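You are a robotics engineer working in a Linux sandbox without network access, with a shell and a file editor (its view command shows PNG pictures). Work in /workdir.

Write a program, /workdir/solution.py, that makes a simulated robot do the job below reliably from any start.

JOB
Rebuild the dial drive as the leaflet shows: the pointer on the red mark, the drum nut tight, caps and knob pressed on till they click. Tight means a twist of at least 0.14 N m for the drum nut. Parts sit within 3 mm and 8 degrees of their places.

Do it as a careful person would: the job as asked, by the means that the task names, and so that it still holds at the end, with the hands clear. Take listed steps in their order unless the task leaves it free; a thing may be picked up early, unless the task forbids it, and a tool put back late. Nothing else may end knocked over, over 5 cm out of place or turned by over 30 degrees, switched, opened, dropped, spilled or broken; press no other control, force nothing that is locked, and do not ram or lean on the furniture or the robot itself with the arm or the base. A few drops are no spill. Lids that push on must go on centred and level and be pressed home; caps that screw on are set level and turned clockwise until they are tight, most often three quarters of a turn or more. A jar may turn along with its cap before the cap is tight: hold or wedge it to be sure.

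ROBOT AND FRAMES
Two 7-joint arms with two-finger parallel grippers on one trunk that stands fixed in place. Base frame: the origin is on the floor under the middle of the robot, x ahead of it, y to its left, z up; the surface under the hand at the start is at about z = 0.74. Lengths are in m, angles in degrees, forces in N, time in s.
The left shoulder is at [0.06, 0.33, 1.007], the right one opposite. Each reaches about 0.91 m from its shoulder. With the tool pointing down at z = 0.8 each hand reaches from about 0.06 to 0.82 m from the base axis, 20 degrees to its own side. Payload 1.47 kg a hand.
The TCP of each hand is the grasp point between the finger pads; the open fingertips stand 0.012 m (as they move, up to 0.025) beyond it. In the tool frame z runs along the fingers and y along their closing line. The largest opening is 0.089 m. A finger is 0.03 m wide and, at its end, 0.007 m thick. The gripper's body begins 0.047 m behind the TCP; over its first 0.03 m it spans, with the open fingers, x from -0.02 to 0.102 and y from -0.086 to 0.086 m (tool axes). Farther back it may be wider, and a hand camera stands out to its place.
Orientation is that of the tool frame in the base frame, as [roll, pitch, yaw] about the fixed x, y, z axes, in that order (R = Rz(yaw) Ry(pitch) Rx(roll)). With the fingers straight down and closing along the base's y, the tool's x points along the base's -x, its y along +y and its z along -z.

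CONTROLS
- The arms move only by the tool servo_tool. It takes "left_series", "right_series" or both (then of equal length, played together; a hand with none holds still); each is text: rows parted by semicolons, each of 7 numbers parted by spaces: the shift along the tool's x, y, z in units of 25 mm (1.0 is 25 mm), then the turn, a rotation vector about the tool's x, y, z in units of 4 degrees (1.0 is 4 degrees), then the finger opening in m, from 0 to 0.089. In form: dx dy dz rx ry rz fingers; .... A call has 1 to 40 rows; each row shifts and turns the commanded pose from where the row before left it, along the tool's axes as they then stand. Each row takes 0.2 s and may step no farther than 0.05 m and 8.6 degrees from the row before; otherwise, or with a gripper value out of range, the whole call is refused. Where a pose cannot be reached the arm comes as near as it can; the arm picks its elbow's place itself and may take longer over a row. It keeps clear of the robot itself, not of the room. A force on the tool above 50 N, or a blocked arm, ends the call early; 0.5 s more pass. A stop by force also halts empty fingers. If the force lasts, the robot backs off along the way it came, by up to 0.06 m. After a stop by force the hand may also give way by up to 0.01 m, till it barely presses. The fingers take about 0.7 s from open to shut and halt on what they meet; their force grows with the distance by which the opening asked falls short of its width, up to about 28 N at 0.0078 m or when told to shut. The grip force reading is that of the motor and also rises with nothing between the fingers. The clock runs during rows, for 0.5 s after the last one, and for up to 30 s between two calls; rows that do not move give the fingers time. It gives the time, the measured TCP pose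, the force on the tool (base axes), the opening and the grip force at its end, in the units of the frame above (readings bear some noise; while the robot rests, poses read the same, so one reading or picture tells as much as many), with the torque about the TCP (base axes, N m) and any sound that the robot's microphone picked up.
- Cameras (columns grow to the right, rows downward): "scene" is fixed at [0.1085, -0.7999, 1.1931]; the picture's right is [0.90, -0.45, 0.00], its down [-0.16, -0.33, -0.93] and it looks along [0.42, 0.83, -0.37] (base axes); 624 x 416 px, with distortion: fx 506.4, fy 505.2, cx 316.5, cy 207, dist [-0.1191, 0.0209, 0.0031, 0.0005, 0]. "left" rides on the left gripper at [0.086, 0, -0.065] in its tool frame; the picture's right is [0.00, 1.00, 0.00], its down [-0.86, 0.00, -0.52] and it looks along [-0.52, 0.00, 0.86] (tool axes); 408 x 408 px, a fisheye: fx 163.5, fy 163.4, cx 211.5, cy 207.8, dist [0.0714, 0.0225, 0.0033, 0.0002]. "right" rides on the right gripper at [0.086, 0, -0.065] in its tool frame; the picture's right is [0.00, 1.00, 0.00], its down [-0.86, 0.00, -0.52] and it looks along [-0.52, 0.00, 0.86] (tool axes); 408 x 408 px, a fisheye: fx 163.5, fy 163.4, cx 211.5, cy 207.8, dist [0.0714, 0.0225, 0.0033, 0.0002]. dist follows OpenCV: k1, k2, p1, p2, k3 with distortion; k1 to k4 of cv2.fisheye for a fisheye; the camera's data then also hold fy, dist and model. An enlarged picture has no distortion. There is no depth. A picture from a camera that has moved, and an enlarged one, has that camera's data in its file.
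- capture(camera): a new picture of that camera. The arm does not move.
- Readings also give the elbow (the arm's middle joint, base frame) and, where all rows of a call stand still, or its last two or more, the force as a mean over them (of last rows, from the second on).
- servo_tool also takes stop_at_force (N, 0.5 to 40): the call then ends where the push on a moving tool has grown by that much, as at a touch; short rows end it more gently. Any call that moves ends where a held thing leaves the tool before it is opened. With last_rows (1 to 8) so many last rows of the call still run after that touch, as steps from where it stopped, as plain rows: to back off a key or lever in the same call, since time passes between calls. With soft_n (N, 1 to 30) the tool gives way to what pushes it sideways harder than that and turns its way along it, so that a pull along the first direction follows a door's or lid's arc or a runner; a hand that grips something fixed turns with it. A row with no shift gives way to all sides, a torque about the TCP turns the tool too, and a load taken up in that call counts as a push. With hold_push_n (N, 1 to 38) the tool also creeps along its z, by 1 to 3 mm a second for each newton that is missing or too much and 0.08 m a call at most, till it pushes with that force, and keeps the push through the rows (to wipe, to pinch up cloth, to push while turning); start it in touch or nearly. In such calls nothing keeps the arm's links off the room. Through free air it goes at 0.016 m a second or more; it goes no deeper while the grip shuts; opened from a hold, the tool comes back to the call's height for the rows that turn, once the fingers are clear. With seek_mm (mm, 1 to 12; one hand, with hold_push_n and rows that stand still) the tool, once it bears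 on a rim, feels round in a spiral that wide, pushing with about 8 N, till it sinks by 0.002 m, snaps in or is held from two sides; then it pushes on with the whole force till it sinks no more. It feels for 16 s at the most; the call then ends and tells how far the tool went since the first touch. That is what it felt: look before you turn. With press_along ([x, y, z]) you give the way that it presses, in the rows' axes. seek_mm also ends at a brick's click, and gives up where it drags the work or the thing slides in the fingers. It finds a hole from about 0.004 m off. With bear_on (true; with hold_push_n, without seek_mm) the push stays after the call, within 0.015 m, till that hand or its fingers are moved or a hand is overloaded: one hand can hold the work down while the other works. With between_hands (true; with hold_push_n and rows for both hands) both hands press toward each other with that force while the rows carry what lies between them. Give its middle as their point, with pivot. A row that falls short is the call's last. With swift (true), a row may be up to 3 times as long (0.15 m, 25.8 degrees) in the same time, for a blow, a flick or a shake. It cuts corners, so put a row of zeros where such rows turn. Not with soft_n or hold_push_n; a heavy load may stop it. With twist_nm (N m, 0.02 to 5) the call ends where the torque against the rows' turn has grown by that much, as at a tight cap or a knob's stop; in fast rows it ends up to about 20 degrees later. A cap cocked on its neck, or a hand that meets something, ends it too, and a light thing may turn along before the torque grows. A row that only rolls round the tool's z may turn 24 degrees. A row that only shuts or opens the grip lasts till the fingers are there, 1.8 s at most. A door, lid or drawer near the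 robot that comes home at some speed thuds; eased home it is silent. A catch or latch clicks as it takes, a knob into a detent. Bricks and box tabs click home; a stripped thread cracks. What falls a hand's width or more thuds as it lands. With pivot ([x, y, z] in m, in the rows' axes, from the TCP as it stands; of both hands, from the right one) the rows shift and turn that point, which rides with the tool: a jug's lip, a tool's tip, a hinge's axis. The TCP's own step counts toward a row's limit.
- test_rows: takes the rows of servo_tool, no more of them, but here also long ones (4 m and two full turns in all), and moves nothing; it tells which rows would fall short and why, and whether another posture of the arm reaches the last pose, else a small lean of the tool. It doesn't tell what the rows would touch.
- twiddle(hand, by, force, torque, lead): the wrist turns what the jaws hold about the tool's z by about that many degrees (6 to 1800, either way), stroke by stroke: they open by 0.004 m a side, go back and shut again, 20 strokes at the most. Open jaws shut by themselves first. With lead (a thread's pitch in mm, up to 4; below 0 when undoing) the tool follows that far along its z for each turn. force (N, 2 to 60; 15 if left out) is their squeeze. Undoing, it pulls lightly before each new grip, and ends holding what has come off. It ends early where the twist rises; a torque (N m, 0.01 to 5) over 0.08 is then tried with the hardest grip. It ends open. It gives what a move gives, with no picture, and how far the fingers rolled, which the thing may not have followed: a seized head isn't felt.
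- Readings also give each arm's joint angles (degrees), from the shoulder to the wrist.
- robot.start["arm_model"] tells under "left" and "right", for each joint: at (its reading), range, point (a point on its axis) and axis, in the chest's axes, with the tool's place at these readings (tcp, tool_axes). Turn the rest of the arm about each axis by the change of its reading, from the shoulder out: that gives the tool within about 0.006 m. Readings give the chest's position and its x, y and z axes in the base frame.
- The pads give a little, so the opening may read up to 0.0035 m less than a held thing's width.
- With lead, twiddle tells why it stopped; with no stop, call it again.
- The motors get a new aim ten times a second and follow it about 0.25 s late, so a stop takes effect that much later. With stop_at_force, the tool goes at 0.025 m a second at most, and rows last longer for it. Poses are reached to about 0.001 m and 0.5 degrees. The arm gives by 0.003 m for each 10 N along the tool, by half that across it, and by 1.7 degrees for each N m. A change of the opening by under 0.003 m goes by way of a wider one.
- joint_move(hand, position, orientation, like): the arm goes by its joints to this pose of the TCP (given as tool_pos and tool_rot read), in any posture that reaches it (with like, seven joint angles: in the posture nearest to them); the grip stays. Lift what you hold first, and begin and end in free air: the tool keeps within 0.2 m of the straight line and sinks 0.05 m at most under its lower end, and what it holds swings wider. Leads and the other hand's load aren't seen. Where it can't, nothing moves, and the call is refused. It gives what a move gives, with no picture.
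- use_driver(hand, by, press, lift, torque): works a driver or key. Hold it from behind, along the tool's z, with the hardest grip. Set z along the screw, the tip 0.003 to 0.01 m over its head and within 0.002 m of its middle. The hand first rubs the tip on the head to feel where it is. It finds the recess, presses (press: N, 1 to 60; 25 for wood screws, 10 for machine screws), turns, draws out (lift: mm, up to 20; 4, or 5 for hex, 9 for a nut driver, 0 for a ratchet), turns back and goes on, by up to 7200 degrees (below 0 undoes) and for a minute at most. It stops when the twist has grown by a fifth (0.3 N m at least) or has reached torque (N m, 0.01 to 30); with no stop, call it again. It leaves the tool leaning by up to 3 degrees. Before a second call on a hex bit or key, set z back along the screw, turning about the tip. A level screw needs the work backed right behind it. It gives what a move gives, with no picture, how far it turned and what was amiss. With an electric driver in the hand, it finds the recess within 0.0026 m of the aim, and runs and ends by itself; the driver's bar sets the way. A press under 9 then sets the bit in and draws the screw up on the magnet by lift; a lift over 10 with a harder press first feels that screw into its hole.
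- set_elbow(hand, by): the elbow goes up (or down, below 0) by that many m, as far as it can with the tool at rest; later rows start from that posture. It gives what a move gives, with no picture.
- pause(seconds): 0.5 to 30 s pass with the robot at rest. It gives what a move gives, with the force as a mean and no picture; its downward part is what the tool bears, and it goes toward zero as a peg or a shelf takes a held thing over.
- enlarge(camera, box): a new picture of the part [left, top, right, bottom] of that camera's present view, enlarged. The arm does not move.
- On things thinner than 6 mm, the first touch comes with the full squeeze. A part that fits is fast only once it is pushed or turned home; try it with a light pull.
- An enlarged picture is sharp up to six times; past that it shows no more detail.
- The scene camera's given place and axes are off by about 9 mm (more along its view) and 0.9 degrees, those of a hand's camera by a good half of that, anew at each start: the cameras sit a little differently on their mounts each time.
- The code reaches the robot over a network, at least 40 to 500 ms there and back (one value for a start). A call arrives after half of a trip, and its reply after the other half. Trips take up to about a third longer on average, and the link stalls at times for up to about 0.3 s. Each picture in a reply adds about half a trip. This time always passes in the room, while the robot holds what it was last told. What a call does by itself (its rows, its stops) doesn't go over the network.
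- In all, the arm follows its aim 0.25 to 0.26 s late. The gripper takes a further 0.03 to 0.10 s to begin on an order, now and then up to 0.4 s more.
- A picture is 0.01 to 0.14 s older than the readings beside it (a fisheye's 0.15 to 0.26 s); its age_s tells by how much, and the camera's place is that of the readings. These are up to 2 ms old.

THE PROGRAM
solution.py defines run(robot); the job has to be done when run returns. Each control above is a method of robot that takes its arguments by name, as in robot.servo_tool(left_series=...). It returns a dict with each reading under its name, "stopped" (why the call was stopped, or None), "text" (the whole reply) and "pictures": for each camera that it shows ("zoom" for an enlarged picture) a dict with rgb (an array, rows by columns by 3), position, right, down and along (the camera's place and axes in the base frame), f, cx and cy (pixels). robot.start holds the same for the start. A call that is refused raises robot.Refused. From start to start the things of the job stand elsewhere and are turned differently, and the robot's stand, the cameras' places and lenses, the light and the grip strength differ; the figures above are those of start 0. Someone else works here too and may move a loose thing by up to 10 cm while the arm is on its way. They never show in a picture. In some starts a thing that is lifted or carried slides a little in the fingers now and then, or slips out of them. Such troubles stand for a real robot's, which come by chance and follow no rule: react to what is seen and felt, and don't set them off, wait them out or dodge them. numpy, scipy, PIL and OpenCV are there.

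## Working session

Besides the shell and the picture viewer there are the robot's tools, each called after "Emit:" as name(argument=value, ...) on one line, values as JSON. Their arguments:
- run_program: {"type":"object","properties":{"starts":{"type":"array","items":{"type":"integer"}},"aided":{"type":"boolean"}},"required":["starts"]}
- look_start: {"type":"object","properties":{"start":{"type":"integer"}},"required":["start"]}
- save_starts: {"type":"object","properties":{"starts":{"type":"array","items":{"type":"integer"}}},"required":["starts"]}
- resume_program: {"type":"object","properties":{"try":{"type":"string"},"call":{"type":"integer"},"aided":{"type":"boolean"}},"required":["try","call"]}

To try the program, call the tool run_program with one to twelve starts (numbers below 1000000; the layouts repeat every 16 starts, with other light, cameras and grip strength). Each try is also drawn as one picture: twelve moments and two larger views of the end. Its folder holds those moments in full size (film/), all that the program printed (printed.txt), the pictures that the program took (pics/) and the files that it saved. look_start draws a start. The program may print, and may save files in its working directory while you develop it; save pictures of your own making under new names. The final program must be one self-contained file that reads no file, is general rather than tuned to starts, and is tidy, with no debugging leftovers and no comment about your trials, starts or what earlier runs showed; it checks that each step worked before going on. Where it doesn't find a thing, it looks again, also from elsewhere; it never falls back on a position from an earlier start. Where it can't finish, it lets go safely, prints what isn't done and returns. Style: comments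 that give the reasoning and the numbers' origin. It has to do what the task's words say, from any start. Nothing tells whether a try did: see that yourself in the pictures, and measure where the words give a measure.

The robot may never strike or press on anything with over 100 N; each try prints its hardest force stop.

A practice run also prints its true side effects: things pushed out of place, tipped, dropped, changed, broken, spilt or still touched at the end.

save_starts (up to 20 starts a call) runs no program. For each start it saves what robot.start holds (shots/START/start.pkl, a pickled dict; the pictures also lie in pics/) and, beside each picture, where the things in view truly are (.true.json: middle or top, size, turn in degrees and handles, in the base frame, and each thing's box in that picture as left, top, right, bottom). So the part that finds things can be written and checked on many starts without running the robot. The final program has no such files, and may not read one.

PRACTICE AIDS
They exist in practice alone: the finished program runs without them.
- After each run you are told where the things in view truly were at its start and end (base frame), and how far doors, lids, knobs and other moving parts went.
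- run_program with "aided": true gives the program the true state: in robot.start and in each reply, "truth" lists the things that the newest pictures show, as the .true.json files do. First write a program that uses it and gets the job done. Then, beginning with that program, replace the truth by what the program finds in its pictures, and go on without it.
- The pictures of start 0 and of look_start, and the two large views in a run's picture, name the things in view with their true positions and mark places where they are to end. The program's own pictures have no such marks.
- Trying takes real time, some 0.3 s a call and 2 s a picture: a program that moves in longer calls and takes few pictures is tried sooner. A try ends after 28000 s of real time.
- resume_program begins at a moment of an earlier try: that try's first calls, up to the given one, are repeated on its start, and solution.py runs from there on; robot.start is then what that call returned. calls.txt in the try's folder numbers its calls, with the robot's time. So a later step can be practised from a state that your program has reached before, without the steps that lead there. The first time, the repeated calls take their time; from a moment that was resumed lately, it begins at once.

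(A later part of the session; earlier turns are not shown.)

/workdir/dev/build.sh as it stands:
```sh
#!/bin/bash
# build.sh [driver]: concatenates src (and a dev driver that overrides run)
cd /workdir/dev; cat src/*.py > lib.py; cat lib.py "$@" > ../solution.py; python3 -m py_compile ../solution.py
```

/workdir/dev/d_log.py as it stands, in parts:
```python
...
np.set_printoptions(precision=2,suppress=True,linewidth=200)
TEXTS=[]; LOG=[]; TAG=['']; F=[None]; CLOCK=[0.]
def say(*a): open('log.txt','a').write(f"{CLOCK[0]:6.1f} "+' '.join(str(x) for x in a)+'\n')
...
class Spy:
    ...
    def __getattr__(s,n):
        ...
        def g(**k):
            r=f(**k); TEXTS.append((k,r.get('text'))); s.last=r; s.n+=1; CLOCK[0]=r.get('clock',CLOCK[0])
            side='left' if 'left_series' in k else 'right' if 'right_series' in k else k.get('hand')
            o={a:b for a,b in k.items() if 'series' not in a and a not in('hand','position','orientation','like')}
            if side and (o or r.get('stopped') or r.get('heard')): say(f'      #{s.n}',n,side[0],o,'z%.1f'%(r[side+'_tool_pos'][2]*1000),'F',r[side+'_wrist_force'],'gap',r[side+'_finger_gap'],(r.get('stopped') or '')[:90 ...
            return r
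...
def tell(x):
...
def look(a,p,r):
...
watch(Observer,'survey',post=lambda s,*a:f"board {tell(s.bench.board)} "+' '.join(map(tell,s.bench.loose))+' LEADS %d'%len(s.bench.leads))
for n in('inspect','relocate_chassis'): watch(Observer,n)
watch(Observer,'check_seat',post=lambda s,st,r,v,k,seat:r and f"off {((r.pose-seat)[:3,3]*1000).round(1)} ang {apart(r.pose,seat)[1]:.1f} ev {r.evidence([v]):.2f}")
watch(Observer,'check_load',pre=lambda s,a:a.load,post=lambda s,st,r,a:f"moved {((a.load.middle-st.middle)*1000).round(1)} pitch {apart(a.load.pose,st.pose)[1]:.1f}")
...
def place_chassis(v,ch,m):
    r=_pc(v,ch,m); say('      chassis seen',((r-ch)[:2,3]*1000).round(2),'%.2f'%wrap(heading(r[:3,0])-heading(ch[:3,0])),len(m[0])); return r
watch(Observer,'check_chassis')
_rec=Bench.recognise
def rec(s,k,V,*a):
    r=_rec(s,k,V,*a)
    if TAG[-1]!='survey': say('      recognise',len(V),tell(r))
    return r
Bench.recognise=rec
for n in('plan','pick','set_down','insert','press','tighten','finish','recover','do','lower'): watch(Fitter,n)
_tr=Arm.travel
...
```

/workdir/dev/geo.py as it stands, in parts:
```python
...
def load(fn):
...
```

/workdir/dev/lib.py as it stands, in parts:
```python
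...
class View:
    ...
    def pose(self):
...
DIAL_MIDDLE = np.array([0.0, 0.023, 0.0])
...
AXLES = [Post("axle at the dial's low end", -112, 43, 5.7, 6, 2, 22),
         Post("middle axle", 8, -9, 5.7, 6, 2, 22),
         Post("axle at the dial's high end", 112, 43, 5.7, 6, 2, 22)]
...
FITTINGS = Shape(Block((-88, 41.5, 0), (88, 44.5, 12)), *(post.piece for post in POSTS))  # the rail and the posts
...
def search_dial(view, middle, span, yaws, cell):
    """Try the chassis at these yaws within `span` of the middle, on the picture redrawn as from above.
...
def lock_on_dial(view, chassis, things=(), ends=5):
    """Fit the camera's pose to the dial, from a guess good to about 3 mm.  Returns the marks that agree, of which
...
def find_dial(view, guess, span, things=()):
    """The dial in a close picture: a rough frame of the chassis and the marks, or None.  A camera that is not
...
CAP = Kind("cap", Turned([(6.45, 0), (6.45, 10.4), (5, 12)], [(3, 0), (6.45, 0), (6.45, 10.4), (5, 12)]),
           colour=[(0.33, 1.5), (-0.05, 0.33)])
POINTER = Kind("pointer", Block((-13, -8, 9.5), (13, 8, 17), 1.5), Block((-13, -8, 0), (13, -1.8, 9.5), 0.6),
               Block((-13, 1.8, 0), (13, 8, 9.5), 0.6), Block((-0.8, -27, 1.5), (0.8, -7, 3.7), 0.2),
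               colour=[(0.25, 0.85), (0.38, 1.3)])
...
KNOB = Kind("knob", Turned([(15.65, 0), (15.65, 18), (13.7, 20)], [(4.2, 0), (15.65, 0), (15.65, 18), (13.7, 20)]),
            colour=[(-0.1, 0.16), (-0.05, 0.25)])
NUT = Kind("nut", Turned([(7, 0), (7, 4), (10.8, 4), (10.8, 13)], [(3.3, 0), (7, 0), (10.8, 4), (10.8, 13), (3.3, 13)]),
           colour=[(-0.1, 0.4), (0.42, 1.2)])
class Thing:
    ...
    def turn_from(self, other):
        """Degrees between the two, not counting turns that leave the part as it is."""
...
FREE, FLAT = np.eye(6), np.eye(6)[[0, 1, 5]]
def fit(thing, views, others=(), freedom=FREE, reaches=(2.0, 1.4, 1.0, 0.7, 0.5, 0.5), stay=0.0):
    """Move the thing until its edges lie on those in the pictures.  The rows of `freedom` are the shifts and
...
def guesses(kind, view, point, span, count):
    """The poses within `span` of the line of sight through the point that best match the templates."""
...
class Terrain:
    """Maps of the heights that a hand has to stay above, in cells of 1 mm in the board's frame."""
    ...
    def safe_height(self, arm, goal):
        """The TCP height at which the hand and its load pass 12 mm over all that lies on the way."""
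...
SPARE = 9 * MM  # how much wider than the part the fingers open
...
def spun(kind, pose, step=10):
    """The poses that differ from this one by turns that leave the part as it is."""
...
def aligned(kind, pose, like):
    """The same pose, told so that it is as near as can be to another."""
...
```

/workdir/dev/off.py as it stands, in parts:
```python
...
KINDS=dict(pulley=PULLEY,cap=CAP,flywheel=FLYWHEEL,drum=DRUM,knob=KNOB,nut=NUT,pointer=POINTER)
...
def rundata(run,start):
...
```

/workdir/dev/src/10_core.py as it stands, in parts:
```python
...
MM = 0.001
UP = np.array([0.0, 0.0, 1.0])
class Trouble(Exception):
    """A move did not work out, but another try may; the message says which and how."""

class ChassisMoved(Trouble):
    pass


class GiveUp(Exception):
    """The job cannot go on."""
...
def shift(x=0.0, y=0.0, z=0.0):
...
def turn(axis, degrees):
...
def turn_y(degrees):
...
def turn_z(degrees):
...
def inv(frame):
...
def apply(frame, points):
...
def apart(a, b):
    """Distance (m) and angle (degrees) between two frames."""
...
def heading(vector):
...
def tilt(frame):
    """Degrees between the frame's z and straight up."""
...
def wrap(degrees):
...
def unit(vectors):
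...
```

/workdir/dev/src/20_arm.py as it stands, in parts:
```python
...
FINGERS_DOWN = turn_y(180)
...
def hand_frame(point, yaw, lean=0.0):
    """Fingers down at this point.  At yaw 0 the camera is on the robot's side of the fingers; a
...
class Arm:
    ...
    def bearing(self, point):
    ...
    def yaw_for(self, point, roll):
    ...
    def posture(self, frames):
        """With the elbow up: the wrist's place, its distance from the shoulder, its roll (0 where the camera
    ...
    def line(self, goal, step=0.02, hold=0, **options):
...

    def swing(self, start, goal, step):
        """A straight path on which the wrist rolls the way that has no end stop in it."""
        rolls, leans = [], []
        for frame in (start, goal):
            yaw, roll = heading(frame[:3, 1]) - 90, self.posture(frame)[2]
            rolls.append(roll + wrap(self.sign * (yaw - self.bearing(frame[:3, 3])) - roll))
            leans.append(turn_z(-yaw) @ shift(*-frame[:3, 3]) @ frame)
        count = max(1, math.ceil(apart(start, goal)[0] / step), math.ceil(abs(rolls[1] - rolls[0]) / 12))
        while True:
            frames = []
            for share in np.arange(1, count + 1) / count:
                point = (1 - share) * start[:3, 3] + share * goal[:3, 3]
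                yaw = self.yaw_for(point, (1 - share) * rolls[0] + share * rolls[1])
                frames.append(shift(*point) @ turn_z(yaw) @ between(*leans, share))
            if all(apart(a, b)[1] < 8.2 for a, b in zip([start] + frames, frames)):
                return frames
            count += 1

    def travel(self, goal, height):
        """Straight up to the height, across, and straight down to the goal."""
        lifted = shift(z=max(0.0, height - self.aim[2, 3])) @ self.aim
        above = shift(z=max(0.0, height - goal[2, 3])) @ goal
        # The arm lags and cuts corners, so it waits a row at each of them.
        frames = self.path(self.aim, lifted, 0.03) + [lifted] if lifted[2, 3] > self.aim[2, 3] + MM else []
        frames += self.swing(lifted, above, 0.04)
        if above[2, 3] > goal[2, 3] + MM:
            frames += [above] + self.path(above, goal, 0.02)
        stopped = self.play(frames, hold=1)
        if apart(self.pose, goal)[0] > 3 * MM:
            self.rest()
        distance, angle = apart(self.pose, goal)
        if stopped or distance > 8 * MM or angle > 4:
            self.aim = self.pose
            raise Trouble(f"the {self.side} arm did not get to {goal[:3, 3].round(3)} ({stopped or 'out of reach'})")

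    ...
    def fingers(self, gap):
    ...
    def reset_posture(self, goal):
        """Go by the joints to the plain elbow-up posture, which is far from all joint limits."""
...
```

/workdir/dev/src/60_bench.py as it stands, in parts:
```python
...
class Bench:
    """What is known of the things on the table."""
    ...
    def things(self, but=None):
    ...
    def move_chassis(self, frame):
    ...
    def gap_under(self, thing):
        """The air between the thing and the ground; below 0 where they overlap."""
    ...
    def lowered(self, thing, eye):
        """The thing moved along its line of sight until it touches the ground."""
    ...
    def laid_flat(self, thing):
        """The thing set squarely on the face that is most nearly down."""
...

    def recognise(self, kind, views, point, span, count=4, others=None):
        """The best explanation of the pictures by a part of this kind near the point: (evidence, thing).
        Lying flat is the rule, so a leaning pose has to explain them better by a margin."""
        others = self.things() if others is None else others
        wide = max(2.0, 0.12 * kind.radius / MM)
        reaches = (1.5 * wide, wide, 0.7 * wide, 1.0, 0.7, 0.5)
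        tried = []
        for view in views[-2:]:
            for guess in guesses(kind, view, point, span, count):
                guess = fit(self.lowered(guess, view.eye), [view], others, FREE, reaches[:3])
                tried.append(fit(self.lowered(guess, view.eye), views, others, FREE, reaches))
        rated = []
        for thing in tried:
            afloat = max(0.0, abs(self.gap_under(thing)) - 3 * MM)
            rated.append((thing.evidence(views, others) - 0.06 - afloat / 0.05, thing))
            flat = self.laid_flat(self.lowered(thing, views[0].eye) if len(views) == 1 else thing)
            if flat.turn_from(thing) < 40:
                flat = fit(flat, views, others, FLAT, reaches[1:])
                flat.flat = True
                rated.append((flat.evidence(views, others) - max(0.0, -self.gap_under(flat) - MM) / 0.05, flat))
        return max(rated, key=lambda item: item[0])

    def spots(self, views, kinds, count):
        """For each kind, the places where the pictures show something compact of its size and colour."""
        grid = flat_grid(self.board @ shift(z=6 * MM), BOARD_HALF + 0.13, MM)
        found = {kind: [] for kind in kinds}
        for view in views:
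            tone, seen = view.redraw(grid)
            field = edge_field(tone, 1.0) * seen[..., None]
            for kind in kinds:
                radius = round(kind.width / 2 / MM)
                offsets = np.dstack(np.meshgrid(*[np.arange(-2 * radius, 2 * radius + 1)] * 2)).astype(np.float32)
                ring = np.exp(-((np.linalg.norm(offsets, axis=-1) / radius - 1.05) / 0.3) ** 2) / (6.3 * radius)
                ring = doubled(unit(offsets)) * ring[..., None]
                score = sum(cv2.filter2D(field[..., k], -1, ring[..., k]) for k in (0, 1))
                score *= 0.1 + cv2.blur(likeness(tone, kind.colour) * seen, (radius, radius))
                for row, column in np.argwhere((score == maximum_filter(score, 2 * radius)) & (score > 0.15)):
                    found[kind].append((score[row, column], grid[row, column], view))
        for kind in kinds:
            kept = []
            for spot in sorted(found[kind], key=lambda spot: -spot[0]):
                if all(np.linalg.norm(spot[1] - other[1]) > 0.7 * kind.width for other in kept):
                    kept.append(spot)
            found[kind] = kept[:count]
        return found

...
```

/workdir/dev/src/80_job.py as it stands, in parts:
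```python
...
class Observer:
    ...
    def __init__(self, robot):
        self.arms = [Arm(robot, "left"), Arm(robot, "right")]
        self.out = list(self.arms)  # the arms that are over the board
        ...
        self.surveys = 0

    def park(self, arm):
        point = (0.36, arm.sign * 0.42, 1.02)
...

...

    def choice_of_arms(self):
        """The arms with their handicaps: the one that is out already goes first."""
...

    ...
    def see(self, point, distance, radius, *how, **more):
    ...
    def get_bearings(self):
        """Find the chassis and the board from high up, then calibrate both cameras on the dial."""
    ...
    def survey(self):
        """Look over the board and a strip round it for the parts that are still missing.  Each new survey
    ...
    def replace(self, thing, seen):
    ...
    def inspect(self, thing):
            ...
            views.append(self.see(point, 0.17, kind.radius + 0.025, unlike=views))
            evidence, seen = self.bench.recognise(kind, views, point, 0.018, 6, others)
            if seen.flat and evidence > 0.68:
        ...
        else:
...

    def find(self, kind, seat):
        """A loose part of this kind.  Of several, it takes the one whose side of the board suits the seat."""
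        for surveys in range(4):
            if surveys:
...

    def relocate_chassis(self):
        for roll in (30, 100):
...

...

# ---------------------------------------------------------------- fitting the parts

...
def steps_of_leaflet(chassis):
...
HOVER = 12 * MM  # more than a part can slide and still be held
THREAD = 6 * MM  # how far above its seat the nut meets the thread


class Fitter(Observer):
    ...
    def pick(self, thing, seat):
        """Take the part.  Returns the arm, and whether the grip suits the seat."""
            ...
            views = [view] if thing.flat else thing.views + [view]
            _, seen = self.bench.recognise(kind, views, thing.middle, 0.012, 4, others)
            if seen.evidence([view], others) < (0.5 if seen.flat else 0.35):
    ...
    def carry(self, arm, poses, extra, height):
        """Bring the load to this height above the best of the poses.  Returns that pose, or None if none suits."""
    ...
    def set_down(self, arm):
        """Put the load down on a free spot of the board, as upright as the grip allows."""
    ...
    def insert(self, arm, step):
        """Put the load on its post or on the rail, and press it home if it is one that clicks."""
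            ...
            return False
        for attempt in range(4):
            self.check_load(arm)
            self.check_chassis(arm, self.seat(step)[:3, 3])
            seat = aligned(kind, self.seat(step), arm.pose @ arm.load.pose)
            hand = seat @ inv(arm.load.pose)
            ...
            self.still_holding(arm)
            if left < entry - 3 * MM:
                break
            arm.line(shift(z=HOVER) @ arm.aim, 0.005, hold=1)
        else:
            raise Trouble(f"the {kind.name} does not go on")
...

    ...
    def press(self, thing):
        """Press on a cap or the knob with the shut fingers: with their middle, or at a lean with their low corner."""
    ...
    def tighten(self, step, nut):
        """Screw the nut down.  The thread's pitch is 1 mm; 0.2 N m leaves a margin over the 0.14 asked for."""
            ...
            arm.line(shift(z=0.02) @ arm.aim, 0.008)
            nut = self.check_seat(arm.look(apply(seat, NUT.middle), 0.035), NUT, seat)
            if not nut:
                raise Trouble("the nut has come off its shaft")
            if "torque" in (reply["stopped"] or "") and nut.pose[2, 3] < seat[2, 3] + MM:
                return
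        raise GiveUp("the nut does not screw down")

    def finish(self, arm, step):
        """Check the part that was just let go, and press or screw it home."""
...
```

View /workdir/pics/m.png

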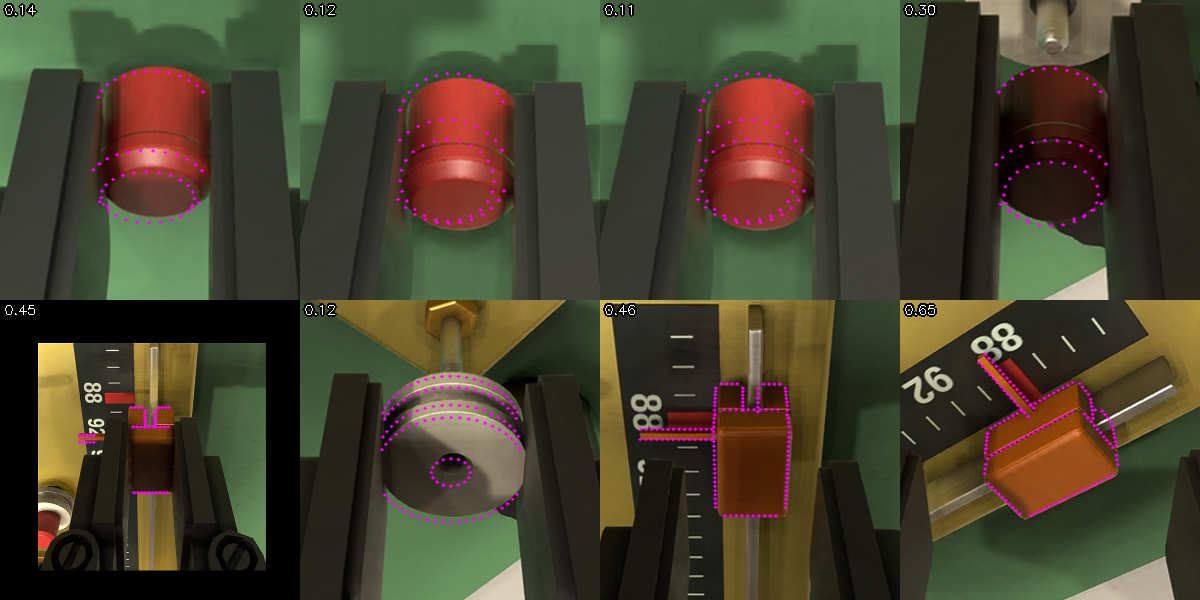

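```bash
cd /workdir/dev; python3 - <<'E'
p='src/20_arm.py'; s=open(p).read()
old=s[s.index("    def swing(self"):s.index("    def travel(self")]
new='''    def swing(self, start, goal, step):
        """A straight path on which the wrist rolls the way that has no end stop in it.  The fingers' slant
        changes apart from the roll: far out it is only the slant that brings a point within reach."""
        def slanted(point, slant):
            axis = np.cross(slant, UP)
            angle = math.degrees(math.atan2(np.linalg.norm(axis), -slant[2]))
            return shift(*point) @ turn_z(self.bearing(point)) @ turn(unit(axis), angle)

        ends = []
        for frame in (start, goal):
            slant = frame[:3, 2] @ turn_z(self.bearing(frame[:3, 3]))[:3, :3]
            yaw, roll = heading((inv(slanted(frame[:3, 3], slant)) @ frame)[:3, 1]) - 90, self.posture(frame)[2]
            ends.append(np.r_[frame[:3, 3], slant, roll + wrap(self.sign * yaw - roll)])
        for count in itertools.count(max(1, math.ceil(apart(start, goal)[0] / step))):
            frames = [slanted(row[:3], row[3:6]) @ turn_z(self.sign * row[6]) @ FINGERS_DOWN
                      for row in np.linspace(*ends, count + 1)]
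            if all(apart(a, b)[1] < 8.2 for a, b in zip(frames, frames[1:])):
                return frames[1:]

'''
s=s.replace(old,new)
open(p,'w').write(s)

p='src/10_core.py'; s=open(p).read()
s=s.replace('''class ChassisMoved(Trouble):
    pass


''','')
open(p,'w').write(s)

p='src/60_bench.py'; s=open(p).read()
old=s[s.index("    def recognise(self"):s.index("    def spots(self")]
new='''    def recognise(self, kind, views, point, span, count=4, others=None, known=None):
        """The best explanation of the pictures by a part of this kind near the point: (evidence, thing).
        Lying flat is the rule, so a leaning pose has to explain them better by a margin."""
        others = self.things() if others is None else others
        wide = max(2.0, 0.12 * kind.radius / MM)
        reaches = (1.5 * wide, wide, 0.7 * wide, 1.0, 0.7, 0.5)
        tried, rated = [], []
        for view in views[-2:]:
            for guess in guesses(kind, view, point, span, count):
                guess = fit(self.lowered(guess, view.eye), [view], others, FREE, reaches[:3])
                tried.append(fit(self.lowered(guess, view.eye), views, others, FREE, reaches))
        flats = [self.lowered(thing, views[0].eye) if len(views) == 1 else thing for thing in tried]
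        if known:
            tried.append(fit(known, views, others, FREE, reaches[2:]))
            flats += [Thing(kind, shift(x * MM, y * MM) @ known.pose) for x, y in ((0, 0), (2, 0), (-1, 2), (-1, -2))]
        for thing in flats:
            flat = self.laid_flat(thing)
            if flat.turn_from(thing) < 40:
                flat = fit(flat, views, others, FLAT, reaches[1:])
                flat.flat = True
                rated.append((flat.evidence(views, others) - max(0.0, -self.gap_under(flat) - MM) / 0.05, flat))
        for thing in tried:
            gap = abs(self.gap_under(thing))
            if gap > 2 * MM or thing.turn_from(self.laid_flat(thing)) > 4 or not rated:
                allowed = 3 * MM + (abs(self.gap_under(known)) if known else 0)
                rated.append((thing.evidence(views, others) - 0.06 - max(0.0, gap - allowed) / 0.05, thing))
        return max(rated, key=lambda item: item[0])

'''
s=s.replace(old,new)
open(p,'w').write(s)

p='src/80_job.py'; s=open(p).read()
old=s[s.index("    def park(self"):s.index("    def choice_of_arms")]
new='''    def drive(self, arm, goal):
        """Travel just high enough.  An arm that has wound itself up gets a fresh posture in free air."""
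        try:
            arm.travel(goal, Terrain(self.bench).safe_height(arm, goal))
        except Trouble:
            if arm.reply["stopped"]:
                raise
            arm.line(shift(z=0.04) @ arm.aim)
            arm.line(shift(*0.1 * unit(arm.shoulder - arm.aim[:3, 3]) + 0.05 * UP) @ arm.aim)
            point = (0.42, arm.sign * 0.2, 1.04)
            arm.reset_posture(hand_frame(point, arm.yaw_for(point, 50)))
            arm.travel(goal, Terrain(self.bench).safe_height(arm, goal))

    def park(self, arm):
        point = (0.36, arm.sign * 0.42, 1.02)
        self.drive(arm, hand_frame(point, arm.yaw_for(point, 40)))
        self.out.remove(arm)

    def go(self, arm, goal):
        for other in list(self.out):
            if other is not arm:
                self.park(other)
        self.out = [arm]
        self.drive(arm, goal)

'''
s=s.replace(old,new)
old=s[s.index("    def find(self"):s.index("        for surveys in range(4):")]
s=s.replace(old,'''    def find(self, kind):
        """A loose part of this kind; of several, the rightmost, as the axles are filled from the right."""
''')
old=s[s.index("    def relocate_chassis"):s.index("# ---------------------------------------------------------------- fitting the parts")]
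new='''    def in_the_way(self, arm):
        return self.bench.fitted + ([Thing(arm.load.shape, arm.pose @ arm.load.pose)] if arm.load else [])

    def update_chassis(self, frame, points):
        """Take a new sighting over where it differs by more than a single picture's error."""
        if np.linalg.norm(apply(frame @ inv(self.bench.chassis), points) - points, axis=-1).max() > 0.9 * MM:
            self.bench.move_chassis(frame)

    def locate_chassis(self, arm=None):
        """Look at the dial where it was, and if it is not there, all round from higher up."""
        guess = self.bench.chassis
        for roll in (30, 100, 60):
            view = self.see(apply(guess, DIAL_MIDDLE), 0.21, 0.1, roll, 0, arm)
            found = find_dial(view, guess, 0.02, self.in_the_way(view.arm))
            if found:
                return self.update_chassis(place_chassis(view, *found), apply(guess, [axle.foot for axle in AXLES]))
            view = self.see(guess[:3, 3], 0.36, 0.24, roll, -10, arm)
            guess = search_dial(view, guess[:3, 3], 0.13, range(0, 360, 6), 4 * MM)[1]
        raise Trouble("the chassis is not where it was, and cannot be found")

    def glance_at_dial(self, arm, point):
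        """Without moving, make sure by the dial where the chassis stands near this point.  False if it cannot tell."""
        chassis = self.bench.chassis
        along = np.clip(apply(inv(chassis), point)[0], -0.04, 0.04)
        view = arm.look(apply(chassis, DIAL_MIDDLE + (along, 0, 0)), 0.075)
        match = lock_on_dial(view, chassis, self.in_the_way(arm), ends=0)
        if match:
            self.update_chassis(place_chassis(view, chassis, match), point)
        return bool(match)

    def check_load(self, arm):
        """See how the part sits in the fingers now.  The pads centre it and square it up, so it can only have
        slid or pitched between them, and it slides downward rather than sideways.  What shows along the
        closing line is the camera's error."""
        kind, expected = arm.load.shape, Thing(arm.load.shape, arm.pose @ arm.load.pose)
        view = arm.look(expected.middle, kind.radius + 0.012)
        closing = arm.pose[:3, 1]
        level = unit(np.cross(closing, UP))
        down = np.cross(closing, level)
        freedom = np.array([np.r_[way, 0, 0, 0] for way in (level, down, closing)] + [np.r_[0, 0, 0, closing]])
        rated = []
        for slide, pitch in itertools.product((0, 3, 6, 9, -3), (0, -12, 12)):
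            start = shift(*expected.middle + slide * MM * down) @ turn(closing, pitch) @ shift(*-expected.middle)
            seen = fit(Thing(kind, start @ expected.pose), [view], (), freedom, stay=(0.3, 0, 0.3, 0))
            rated.append((seen.evidence([view]) - 0.002 * seen.turn_from(expected), seen))
        evidence, seen = max(rated, key=lambda item: item[0])
        if evidence > 0.3:
            arm.load = Thing(kind, inv(arm.pose) @ shift(*closing * ((expected.middle - seen.middle) @ closing)) @ seen.pose)
        return evidence > 0.3

    def check_seat(self, views, kind, seat):
        """The part on its seat as the pictures show it, or None.  A post leaves it free to rise and little else;
        on the rail it can also slide and rock."""
        others = [thing for thing in self.bench.fitted if np.linalg.norm(thing.pose[:2, 3] - seat[:2, 3]) > MM
                  or thing.pose[2, 3] > seat[2, 3] + MM] + [Thing(FITTINGS, self.bench.chassis)]
        freedom = np.array([np.r_[way, 0, 0, 0] for way in seat[:3, :3].T] + [np.r_[0, 0, 0, seat[:3, 1]]])
        freedom, stay, slides = (freedom[:3], (20, 20, 0), [0]) if kind.round else (freedom, (1, 20, 0, 0), (0, -4, 4))
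        tried = [fit(Thing(kind, seat @ shift(slide * MM, 0, rise * MM)), views, others, freedom, stay=stay)
                 for rise in (0, 3, 6, 9) for slide in slides]
        seen = max(tried, key=lambda thing: thing.evidence(views, others))
        seen.views = views
        return seen if seen.evidence(views, others) > 0.4 else None


'''
s=s.replace(old,new)
s=s.replace('THREAD = 6 * MM  # how far above its seat the nut meets the thread\n','')
s=s.replace("self.bench.recognise(kind, views, thing.middle, 0.012, 4, others)","self.bench.recognise(kind, views, thing.middle, 0.012, 4, others, thing)")
s=s.replace("self.bench.recognise(kind, views, point, 0.018, 6, others)","self.bench.recognise(kind, views, point, 0.018, 6, others, thing)")
old=s[s.index("        for attempt in range(4):\n            self.check_load(arm)"):s.index("            seat = aligned(kind, self.seat(step), arm.pose")]
new='''        if not self.glance_at_dial(arm, self.seat(step)[:3, 3]):
            self.locate_chassis(arm)
            if self.carry(arm, spun(kind, self.seat(step)), 0.0, entry + HOVER) is None:
                return False
        for attempt in range(4):
            if not self.check_load(arm):
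                raise Trouble(f"the {kind.name} does not sit in the fingers as it was taken")
'''
s=s.replace(old,new)
s=s.replace('''            if left < entry - 3 * MM:
                break
            arm.line(shift(z=HOVER) @ arm.aim, 0.005, hold=1)
''','''            if left < entry - 3 * MM and arm.reply["stopped"]:
                break
            arm.line(shift(z=entry + HOVER - left) @ arm.aim, 0.005, hold=1)
            self.glance_at_dial(arm, seat[:3, 3])
''')
s=s.replace("nut = self.check_seat(arm.look(apply(seat, NUT.middle), 0.035), NUT, seat)","nut = self.examine(step, arm)")
old=s[s.index("    def finish(self"):]
new='''    def examine(self, step, arm=None):
        """The part on its seat, or None.  Unless one picture shows it well seated, a second is taken from the side."""
        kind, seat = step[0], self.seat(step)
        point, radius = apply(seat, kind.middle), kind.radius + 0.02
        views = [arm.look(point, radius) if arm else self.see(point, 0.17, radius)]
        seen = self.check_seat(views, kind, seat)
        if not seated(seen, seat):
            seen = self.check_seat(views + [self.see(point, 0.17, radius, 70, unlike=views)], kind, seat)
        return seen

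    def finish(self, step, arm=None):
        """Check the part, and press or screw it home.  Returns whether it is fitted."""
        kind, seat = step[0], self.seat(step)
        for attempt in range(3):
            heard = arm and clicked(arm)
            seen = self.examine(step, arm)
            if not seen:
                return False
            if kind is NUT:
                return self.tighten(step, seen)
            if seated(seen, seat) and (heard or attempt or kind not in (CAP, KNOB)):
                return True
            if attempt == 2 or np.linalg.norm((seen.pose - seat)[:2, 3]) > 1.8 * MM:
                break
            arm = self.press(seen)
        self.bench.loose.append(seen)  # to be taken off and put on anew
        return False

    def free_hands(self):
        for arm in list(self.out):
            if arm.load and arm.gap > arm.width - 4 * MM:
                self.set_down(arm)
            arm.load = None
            arm.fingers(max(arm.gap + SPARE, arm.gap_asked))
            arm.line(shift(z=0.03) @ arm.aim, 0.01)

    def do(self, step):
        kind, upset = step[0], False
        for _ in range(12):
            try:
                if upset:
                    self.free_hands()
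                    self.locate_chassis()
                    if self.finish(step):
                        break
                    self.survey()
                    upset = False
                arm, direct = self.pick(self.find(kind), self.seat(step))
                if not (direct and self.insert(arm, step)):
                    self.set_down(arm)
                elif self.finish(step, arm):
                    break
                elif sum(thing.shape is kind for thing in self.bench.loose) < self.missing[kind]:
                    raise Trouble(f"the {kind.name} is not on its seat")
            except (Trouble, self.robot.Refused) as trouble:
                print(f"{kind.name}: {trouble}; looking again")
                upset = True
        else:
            raise GiveUp(f"the {kind.name} could not be fitted")
        self.fitted[step] = Thing(kind, self.seat(step))
        self.bench.fitted.append(self.fitted[step])
        self.missing[kind] -= 1

    def rebuild(self):
        self.get_bearings()
        self.survey()
        steps = steps_of_leaflet(self.bench.chassis)
        for step in steps:
            self.do(step)
        # The pointer alone is not held by anything, and the fingers have since worked next to it.
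        step = next(step for step in steps if step[0] is POINTER)
        self.locate_chassis()
        if not seated(self.examine(step), self.seat(step)):
            self.bench.fitted.remove(self.fitted.pop(step))
            self.missing[POINTER] += 1
            if not self.finish(step):
                self.do(step)


def seated(thing, seat):
    """Within 1.8 mm and 5 degrees: the job allows 3 mm and 8 degrees, and the pictures err by up to 1 mm."""
    return bool(thing) and np.all(np.less(apart(thing.pose, seat), (1.8 * MM, 5)))


def clicked(arm):
    return "snap" in arm.heard or "click" in arm.heard


def run(robot):
    fitter = Fitter(robot)
    try:
        fitter.rebuild()
    except (GiveUp, Trouble, robot.Refused) as why:
        print(f"Stopped, as {why}.  Not fitted:", ", ".join(kind.name for kind in fitter.missing.elements()))
        fitter.free_hands()
    for arm in list(fitter.out):
        fitter.park(arm)
'''
s=s.replace(old,new)
s=s.replace('''            if "torque" in (reply["stopped"] or "") and nut.pose[2, 3] < seat[2, 3] + MM:
                return
''','''            if "torque" in (reply["stopped"] or "") and seated(nut, seat):
                return True
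''')
s=s.replace('''        self.arms = [Arm(robot, "left"), Arm(robot, "right")]''','''        self.robot, self.fitted = robot, {}
        self.arms = [Arm(robot, "left"), Arm(robot, "right")]''')
open(p,'w').write(s)

p='d_log.py'; s=open(p).read()
s=s.replace("'relocate_chassis'","'locate_chassis'").replace("r.evidence([v])","r.evidence(v)").replace("'check_chassis'","'glance_at_dial'").replace("'recover'","'free_hands'")
s=s.replace("say('      recognise',len(V),tell(r))","say('      recognise',len(V),tell(r))").replace("(r.get('stopped') or '')[:90]","('STOP' if 'as much as was asked' in r['stopped'] else r['stopped'][:120]) if r.get('stopped') else ''").replace("f'      #{s.n}',n,","f'      #{s.n}',n.replace('servo_tool',''),")
s=s.replace("if side and (o or r.get('stopped') or r.get('heard'))","if side and (set(o)-{'stop_at_force'} or r.get('stopped') or r.get('heard'))")
open(p,'w').write(s)
E
./build.sh d_log.py; cat > t30.py <<'E'
from off import *
# swing sanity
class R: pass
rb=R(); rb.start=pickle.load(open('/workdir/shots/0/start.pkl','rb'))
rng=np.random.default_rng(0)
for side in('left','right'):
    a=Arm(rb,side); worst=0
    for n in range(300):
        g=[]
        for k in range(2):
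            p=np.array([rng.uniform(.3,.7),rng.uniform(-.3,.3),.85]); g.append(turn_y(rng.uniform(-1,1))@hand_frame(p,a.yaw_for(p,rng.uniform(10,340)),rng.uniform(-60,25)))
        F=a.swing(g[0],g[1],.04); worst=max(worst,apart(F[-1],g[1])[1]); assert apart(g[0],F[0])[1]<8.3
    print(worst)
# pick views
for st in(39,36,38):
    D=rundata(14,st); b=Bench(D['chassis'],D['board'])
    for e in D['log']:
        if e['tag']=='pick' and e['t']<800:
            v=e['view']; t=min([t for t in e['truth'] if t['name'].split()[-1] in KINDS],key=lambda t:np.linalg.norm(t['centre']-e['point']))
            k=kind(t); known=Thing(k,shift(*e['point']-k.middle)@turn_z(t['yaw'])); t0=time.time()
            ev,th=b.recognise(k,[v],e['point'],.012,4,None,known)
            print(st,k.name,'%.2f'%ev,th.flat,'%.0f'%tilt(th.pose),(th.middle-t['centre'])*1000,'%.1fs'%(time.time()-t0))
E
python3 t30.py
```

```text
6.936636705714134e-11
6.915280657104867e-11
39 pulley 0.82 True 0 [-0.57  0.11  1.32] 0.5s
39 pulley 0.85 True 0 [-0.28  0.59  1.32] 0.4s
39 pulley 0.84 True 0 [-0.38  0.31  1.32] 0.4s
39 pulley 0.85 True 0 [0.33 0.89 1.32] 0.4s
39 cap 0.83 True 0 [-0.47  0.33  0.82] 0.4s
39 cap 0.82 True 0 [-0.57  0.68  0.82] 0.4s
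39 cap 0.88 True 0 [ 0.64 -0.03  0.82] 0.3s
39 pointer 0.73 True 0 [-2.09 -8.7   1.32] 4.3s
39 flywheel 0.90 True 0 [-0.27  0.71  0.82] 0.5s
39 flywheel 0.86 True 0 [-0.04  0.3   0.82] 0.4s
39 flywheel 0.89 True 0 [0.22 0.71 0.82] 0.4s
39 flywheel 0.85 True 0 [-0.69  0.64  0.82] 0.4s
39 flywheel 0.86 True 0 [-0.85  0.46  0.82] 0.4s
36 pulley 0.85 True 0 [-0.2   0.49  0.71] 0.5s
36 pulley 0.85 True 0 [-0.11  0.12  0.71] 0.4s
36 pulley 0.85 True 0 [0.16 0.1  0.71] 0.4s
36 pulley 0.85 True 0 [-0.1   0.27  0.71] 0.4s
36 cap 0.83 True 0 [0.51 1.1  0.21] 0.4s
38 pulley 0.80 True 0 [-0.16  0.58  0.03] 0.4s
```

```bash
cd /workdir/dev; python3 - <<'E'
p='d_log.py'; s=open(p).read()
s=s.replace("            r=f(**k); TEXTS","            if CLOCK[0]>LIMIT or len(TROUBLES)>MAXT: raise SystemExit('limit')\n            r=f(**k); TEXTS")
s=s.replace("TEXTS=[];","LIMIT=1300; MAXT=4; TROUBLES=[]\n_print=print\ndef print(*a): TROUBLES.append(a); say('PRINT',*a); _print(*a)\nTEXTS=[];")
open(p,'w').write(s)
E
./build.sh d_log.py
```

```text
(no output)
```

Emit:
run_program(starts=[36,38,39,34,42,37], aided=true)

```text
start 36: the program ran to its end; ended at 1347 s after 833 calls; force stops 0; side effects: none; picture: runs/017_start36/film.png
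truly, at the start (base frame, m): dial drive chassis middle [0.671, -0.115, 0.781], turned -90.0 degrees; nylon pulley middle [0.473, -0.091, 0.755], turned -62.0 degrees; nylon pulley middle [0.572, -0.168, 0.755], turned -6.0 degrees; nylon pulley middle [0.58, -0.059, 0.755], turned 106.0 degrees; cord drum middle [0.793, -0.178, 0.761], turned -166.0 degrees; zinc flywheel middle [0.676, -0.346, 0.758], turned -16.0 degrees; orange pointer middle [0.609, -0.292, 0.759], turned 23.0 degrees; red axle cap middle [0.512, 0.129, 0.757], turned 68.0 degrees; red axle cap middle [0.731, 0.096, 0.757], turned 31.0 degrees; red axle cap middle [0.667, 0.14, 0.757], turned -140.0 degrees; drum nut middle [0.439, 0.063, 0.746], turned -121.0 degrees; black drive knob middle [0.552, -0.354, 0.761], turned 32.0 degrees; blue t-shirt middle [0.672, 0.338, 0.788]; green job board middle [0.635, -0.115, 0.745], turned -90.0 degrees; wash basket middle [0.65, 0.33, 0.765], turned -180.0 degrees
truly, at the end (base frame, m): dial drive chassis middle [0.671, -0.114, 0.781], turned -90.0 degrees; nylon pulley middle [0.662, -0.122, 0.781], turned -75.0 degrees; nylon pulley middle [0.714, -0.226, 0.781], turned -47.0 degrees; nylon pulley middle [0.713, -0.002, 0.781], turned 5.0 degrees; cord drum middle [0.651, -0.052, 0.787], turned -163.0 degrees; zinc flywheel middle [0.646, -0.186, 0.782], turned -12.0 degrees; orange pointer middle [0.704, -0.06, 0.782], turned -90.0 degrees; red axle cap middle [0.662, -0.123, 0.792], turned 46.0 degrees; red axle cap middle [0.714, -0.226, 0.792], turned -5.0 degrees; red axle cap middle [0.713, -0.002, 0.792], turned -160.0 degrees; drum nut middle [0.651, -0.053, 0.806], turned 108.0 degrees; black drive knob middle [0.646, -0.187,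 0.799], turned 45.0 degrees; green job board middle [0.635, -0.115, 0.745], turned -90.0 degrees; dial drive leaflet middle [0.984, -0.091, 0.873], turned -96.0 degrees; wash basket middle [0.65, 0.33, 0.765], turned -180.0 degrees; blue t-shirt middle [0.672, 0.338, 0.788]
cap: the cap is not where it was; looking again
pointer: the pointer is not on its seat; looking again
flywheel: the flywheel does not sit in the fingers as it was taken; looking again
EXC SystemExit('limit')

start 38: the program ran to its end; ended at 840 s after 467 calls; force stops 0; side effects: none; picture: runs/017_start38/film.png
truly, at the start (base frame, m): dial drive chassis middle [0.52, -0.009, 0.781], turned -92.0 degrees; nylon pulley middle [0.414, -0.031, 0.755], turned -104.0 degrees; nylon pulley middle [0.319, -0.078, 0.755], turned -136.0 degrees; nylon pulley middle [0.617, 0.255, 0.755], turned -141.0 degrees; cord drum middle [0.384, -0.226, 0.761], turned -101.0 degrees; zinc flywheel middle [0.56, -0.191, 0.758], turned 174.0 degrees; orange pointer middle [0.323, 0.005, 0.759], turned -164.0 degrees; red axle cap middle [0.354, 0.197, 0.757], turned 162.0 degrees; red axle cap middle [0.641, 0.103, 0.757], turned 118.0 degrees; red axle cap middle [0.503, 0.229, 0.757], turned 107.0 degrees; drum nut middle [0.388, -0.134, 0.757], turned 94.0 degrees; black drive knob middle [0.617, -0.022, 0.761], turned -105.0 degrees; blue t-shirt middle [0.523, 0.438, 0.788]; wash basket middle [0.5, 0.43, 0.765], turned 180.0 degrees; green job board middle [0.484, -0.008, 0.745], turned -92.0 degrees; yellow duster middle [0.784, 0.393, 0.758]
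truly, at the end (base frame, m): dial drive chassis middle [0.519, -0.008, 0.781], turned -93.0 degrees; nylon pulley middle [0.509, -0.016, 0.781], turned -104.0 degrees; nylon pulley middle [0.556, -0.123, 0.781], turned -69.0 degrees; nylon pulley middle [0.567, 0.101, 0.781], turned -146.0 degrees; cord drum middle [0.503, 0.055, 0.787], turned -79.0 degrees; zinc flywheel middle [0.49, -0.079, 0.782], turned -157.0 degrees; orange pointer middle [0.555, 0.047, 0.782], turned -93.0 degrees; red axle cap middle [0.509, -0.016, 0.792], turned 153.0 degrees; red axle cap middle [0.556, -0.122, 0.792], turned 103.0 degrees; red axle cap middle [0.567, 0.101, 0.792], turned 96.0 degrees; drum nut middle [0.503, 0.054, 0.803], turned 79.0 degrees; black drive knob middle [0.49, -0.079, 0.799], turned -105.0 degrees; folded blue t-shirt middle [0.484, -0.464, 0.769], turned -89.0 degrees; blue t-shirt middle [0.523, 0.438, 0.788]; folded blue t-shirt middle [0.501, -0.459, 0.749], turned -91.0 degrees; wash basket middle [0.5, 0.43, 0.765], turned 180.0 degrees
pulley: the pulley is not on its seat; looking again

start 39: the program ran to its end; ended at 912 s after 510 calls; force stops 0; side effects: none; picture: runs/017_start39/film.png
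truly, at the start (base frame, m): dial drive chassis middle [0.533, -0.158, 0.781], turned -91.0 degrees; nylon pulley middle [0.496, 0.024, 0.755], turned 142.0 degrees; nylon pulley middle [0.531, 0.108, 0.755], turned 143.0 degrees; nylon pulley middle [0.624, -0.165, 0.755], turned 180.0 degrees; cord drum middle [0.529, -0.348, 0.761], turned -165.0 degrees; zinc flywheel middle [0.376, -0.268, 0.758], turned -176.0 degrees; orange pointer middle [0.424, -0.358, 0.759], turned 161.0 degrees; red axle cap middle [0.447, -0.102, 0.757], turned 13.0 degrees; red axle cap middle [0.373, -0.038, 0.757], turned -55.0 degrees; red axle cap middle [0.58, 0.055, 0.757], turned 177.0 degrees; drum nut middle [0.297, -0.232, 0.746], turned 118.0 degrees; black drive knob middle [0.623, -0.297, 0.761], turned 78.0 degrees; green job board middle [0.497, -0.157, 0.745], turned -91.0 degrees; folded blue t-shirt middle [0.484, -0.614, 0.769], turned -89.0 degrees; folded blue t-shirt middle [0.501, -0.609, 0.749], turned -91.0 degrees; blue t-shirt middle [0.522, 0.288, 0.788]
truly, at the end (base frame, m): dial drive chassis middle [0.533, -0.157, 0.781], turned -91.0 degrees; nylon pulley middle [0.524, -0.165, 0.781], turned 118.0 degrees; nylon pulley middle [0.577, -0.046, 0.781], turned -165.0 degrees; nylon pulley middle [0.574, -0.27, 0.781], turned 151.0 degrees; cord drum middle [0.515, -0.095, 0.787], turned -132.0 degrees; zinc flywheel middle [0.506, -0.229, 0.782], turned -174.0 degrees; orange pointer middle [0.567, -0.102, 0.782], turned -90.0 degrees; red axle cap middle [0.574, -0.27, 0.792], turned -20.0 degrees; red axle cap middle [0.523, -0.165, 0.792], turned -84.0 degrees; red axle cap middle [0.577, -0.046, 0.792], turned 175.0 degrees; drum nut middle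 [0.515, -0.095, 0.803], turned 123.0 degrees; black drive knob middle [0.506, -0.229, 0.799], turned 79.0 degrees; blue t-shirt middle [0.522, 0.288, 0.788]; wash basket middle [0.5, 0.28, 0.765], turned -180.0 degrees; folded blue t-shirt middle [0.484, -0.614, 0.769], turned -89.0 degrees; folded blue t-shirt middle [0.501, -0.609, 0.749], turned -91.0 degrees
pulley: the pulley does not sit in the fingers as it was taken; looking again

start 34: the program ran to its end; ended at 1037 s after 532 calls; force stops 0; side effects: none; picture: runs/017_start34/film.png
truly, at the start (base frame, m): dial drive chassis middle [0.521, 0.035, 0.781], turned -90.0 degrees; nylon pulley middle [0.447, 0.269, 0.755], turned 65.0 degrees; nylon pulley middle [0.635, 0.18, 0.755], turned -136.0 degrees; nylon pulley middle [0.419, 0.006, 0.755], turned -91.0 degrees; cord drum middle [0.59, -0.171, 0.761], turned -112.0 degrees; zinc flywheel middle [0.378, 0.116, 0.758], turned -1.0 degrees; orange pointer middle [0.302, -0.11, 0.757], turned -47.0 degrees; red axle cap middle [0.611, -0.047, 0.757], turned -107.0 degrees; red axle cap middle [0.288, 0.142, 0.746], turned -60.0 degrees; red axle cap middle [0.565, 0.264, 0.757], turned -108.0 degrees; drum nut middle [0.368, 0.053, 0.757], turned 38.0 degrees; black drive knob middle [0.496, -0.185, 0.761], turned -88.0 degrees; blue t-shirt middle [0.523, 0.488, 0.788]; green job board middle [0.485, 0.035, 0.745], turned -90.0 degrees; wash basket middle [0.5, 0.48, 0.765], turned 180.0 degrees; folded blue t-shirt middle [0.484, -0.414, 0.769], turned -89.0 degrees
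truly, at the end (base frame, m): dial drive chassis middle [0.52, 0.035, 0.781], turned -90.0 degrees; nylon pulley middle [0.563, 0.147, 0.781], turned 81.0 degrees; nylon pulley middle [0.511, 0.027, 0.781], turned -151.0 degrees; nylon pulley middle [0.563, -0.077, 0.781], turned -47.0 degrees; cord drum middle [0.501, 0.097, 0.787], turned -87.0 degrees; zinc flywheel middle [0.495, -0.037, 0.782], turned -25.0 degrees; orange pointer middle [0.554, 0.091, 0.782], turned -90.0 degrees; red axle cap middle [0.564, -0.077, 0.792], turned -102.0 degrees; red axle cap middle [0.511, 0.027, 0.792], turned -78.0 degrees; drum nut middle [0.501, 0.097, 0.803], turned 8.0 degrees; black drive knob middle [0.495, -0.037, 0.799], turned -72.0 degrees; folded blue t-shirt middle [0.484, -0.414, 0.769], turned -89.0 degrees; blue t-shirt middle [0.523, 0.488, 0.788]; folded blue t-shirt middle [0.501, -0.409, 0.749], turned -91.0 degrees; wash basket middle [0.5, 0.48, 0.765], turned 180.0 degrees; screening can middle [0.47, -0.64, 0.796], turned -90.0 degrees
nut: the nut has come off its shaft; looking again

start 42: the program ran to its end; ended at 1056 s after 533 calls; force stops 0; side effects: none; picture: runs/017_start42/film.png
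truly, at the start (base frame, m): dial drive chassis middle [0.621, -0.065, 0.781], turned -90.0 degrees; nylon pulley middle [0.759, 0.0, 0.751], turned 91.0 degrees; nylon pulley middle [0.707, 0.112, 0.755], turned -165.0 degrees; nylon pulley middle [0.72, 0.154, 0.755], turned 24.0 degrees; cord drum middle [0.46, -0.29, 0.761], turned 176.0 degrees; zinc flywheel middle [0.445, -0.21, 0.758], turned 117.0 degrees; orange pointer middle [0.435, -0.071, 0.759], turned 58.0 degrees; red axle cap middle [0.412, 0.057, 0.746], turned -55.0 degrees; red axle cap middle [0.399, 0.115, 0.746], turned 23.0 degrees; red axle cap middle [0.434, 0.202, 0.757], turned -44.0 degrees; drum nut middle [0.73, -0.246, 0.757], turned -40.0 degrees; black drive knob middle [0.399, -0.019, 0.75], turned -106.0 degrees; blue t-shirt middle [0.623, 0.388, 0.788]; wash basket middle [0.6, 0.38, 0.765], turned 180.0 degrees; green job board middle [0.585, -0.065, 0.745], turned -90.0 degrees
truly, at the end (base frame, m): dial drive chassis middle [0.619, -0.065, 0.781], turned -89.0 degrees; nylon pulley middle [0.664, -0.176, 0.781], turned -151.0 degrees; nylon pulley middle [0.61, -0.073, 0.781], turned 162.0 degrees; nylon pulley middle [0.661, 0.048, 0.781], turned 52.0 degrees; cord drum middle [0.6, -0.003, 0.787], turned -162.0 degrees; zinc flywheel middle [0.595, -0.137, 0.782], turned 117.0 degrees; orange pointer middle [0.652, -0.009, 0.782], turned -89.0 degrees; red axle cap middle [0.664, -0.176, 0.792], turned -99.0 degrees; red axle cap middle [0.61, -0.073, 0.792], turned -3.0 degrees; red axle cap middle [0.661, 0.048, 0.792], turned -85.0 degrees; drum nut middle [0.6, -0.003, 0.803], turned -36.0 degrees; black drive knob middle [0.595, -0.137, 0.799], turned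 -131.0 degrees; folded blue t-shirt middle [0.584, -0.514, 0.769], turned -89.0 degrees; blue t-shirt middle [0.623, 0.388, 0.788]; wash basket middle [0.6, 0.38, 0.765], turned 180.0 degrees; folded blue t-shirt middle [0.601, -0.509, 0.749], turned -91.0 degrees
pointer: the fingers closed to 0.1 mm on the pointer; looking again

start 37: the program ran to its end; ended at 1074 s after 556 calls; force stops 0; side effects: none; picture: runs/017_start37/film.png
truly, at the start (base frame, m): dial drive chassis middle [0.582, -0.058, 0.781], turned -89.0 degrees; nylon pulley middle [0.495, -0.036, 0.755], turned -11.0 degrees; nylon pulley middle [0.466, -0.123, 0.755], turned 29.0 degrees; nylon pulley middle [0.674, -0.034, 0.755], turned 78.0 degrees; cord drum middle [0.641, -0.272, 0.761], turned -69.0 degrees; zinc flywheel middle [0.399, -0.07, 0.758], turned 177.0 degrees; orange pointer middle [0.367, -0.288, 0.753], turned -165.0 degrees; red axle cap middle [0.687, 0.073, 0.757], turned 13.0 degrees; red axle cap middle [0.477, -0.276, 0.757], turned 82.0 degrees; red axle cap middle [0.651, 0.207, 0.757], turned 79.0 degrees; drum nut middle [0.479, 0.165, 0.757], turned -71.0 degrees; black drive knob middle [0.375, -0.147, 0.757], turned 77.0 degrees; green job board middle [0.546, -0.059, 0.745], turned -89.0 degrees; folded blue t-shirt middle [0.534, -0.514, 0.769], turned -89.0 degrees; folded blue t-shirt middle [0.551, -0.509, 0.749], turned -91.0 degrees; blue t-shirt middle [0.572, 0.388, 0.788]
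truly, at the end (base frame, m): dial drive chassis middle [0.582, -0.058, 0.781], turned -89.0 degrees; nylon pulley middle [0.573, -0.066, 0.781], turned -31.0 degrees; nylon pulley middle [0.626, -0.17, 0.781], turned -4.0 degrees; nylon pulley middle [0.624, 0.054, 0.781], turned 12.0 degrees; cord drum middle [0.641, -0.272, 0.761], turned -69.0 degrees; zinc flywheel middle [0.4, -0.07, 0.758], turned 177.0 degrees; orange pointer middle [0.367, -0.288, 0.753], turned -165.0 degrees; red axle cap middle [0.573, -0.066, 0.792], turned -7.0 degrees; red axle cap middle [0.626, -0.17, 0.792], turned 90.0 degrees; red axle cap middle [0.624, 0.054, 0.792], turned 44.0 degrees; drum nut middle [0.479, 0.165, 0.757], turned -71.0 degrees; black drive knob middle [0.374, -0.147, 0.757], turned 77.0 degrees; folded blue t-shirt middle [0.534, -0.514, 0.769], turned -89.0 degrees; folded blue t-shirt middle [0.551, -0.509, 0.749], turned -91.0 degrees; green job board middle [0.546, -0.059, 0.745], turned -89.0 degrees; screening can middle [0.52, -0.74, 0.796], turned -90.0 degrees
pointer: the left arm did not get to [ 0.36 -0.3   0.81] (out of reach); looking again
pointer: the left arm did not get to [ 0.36 -0.3   0.81] (out of reach); looking again
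pointer: the left arm did not get to [ 0.36 -0.3   0.81] (out of reach); looking again
pointer: the left arm did not get to [ 0.36 -0.3   0.81] (out of reach); looking again
pointer: the left arm did not get to [ 0.36 -0.3   0.81] (out of reach); looking again
EXC SystemExit('limit')
```

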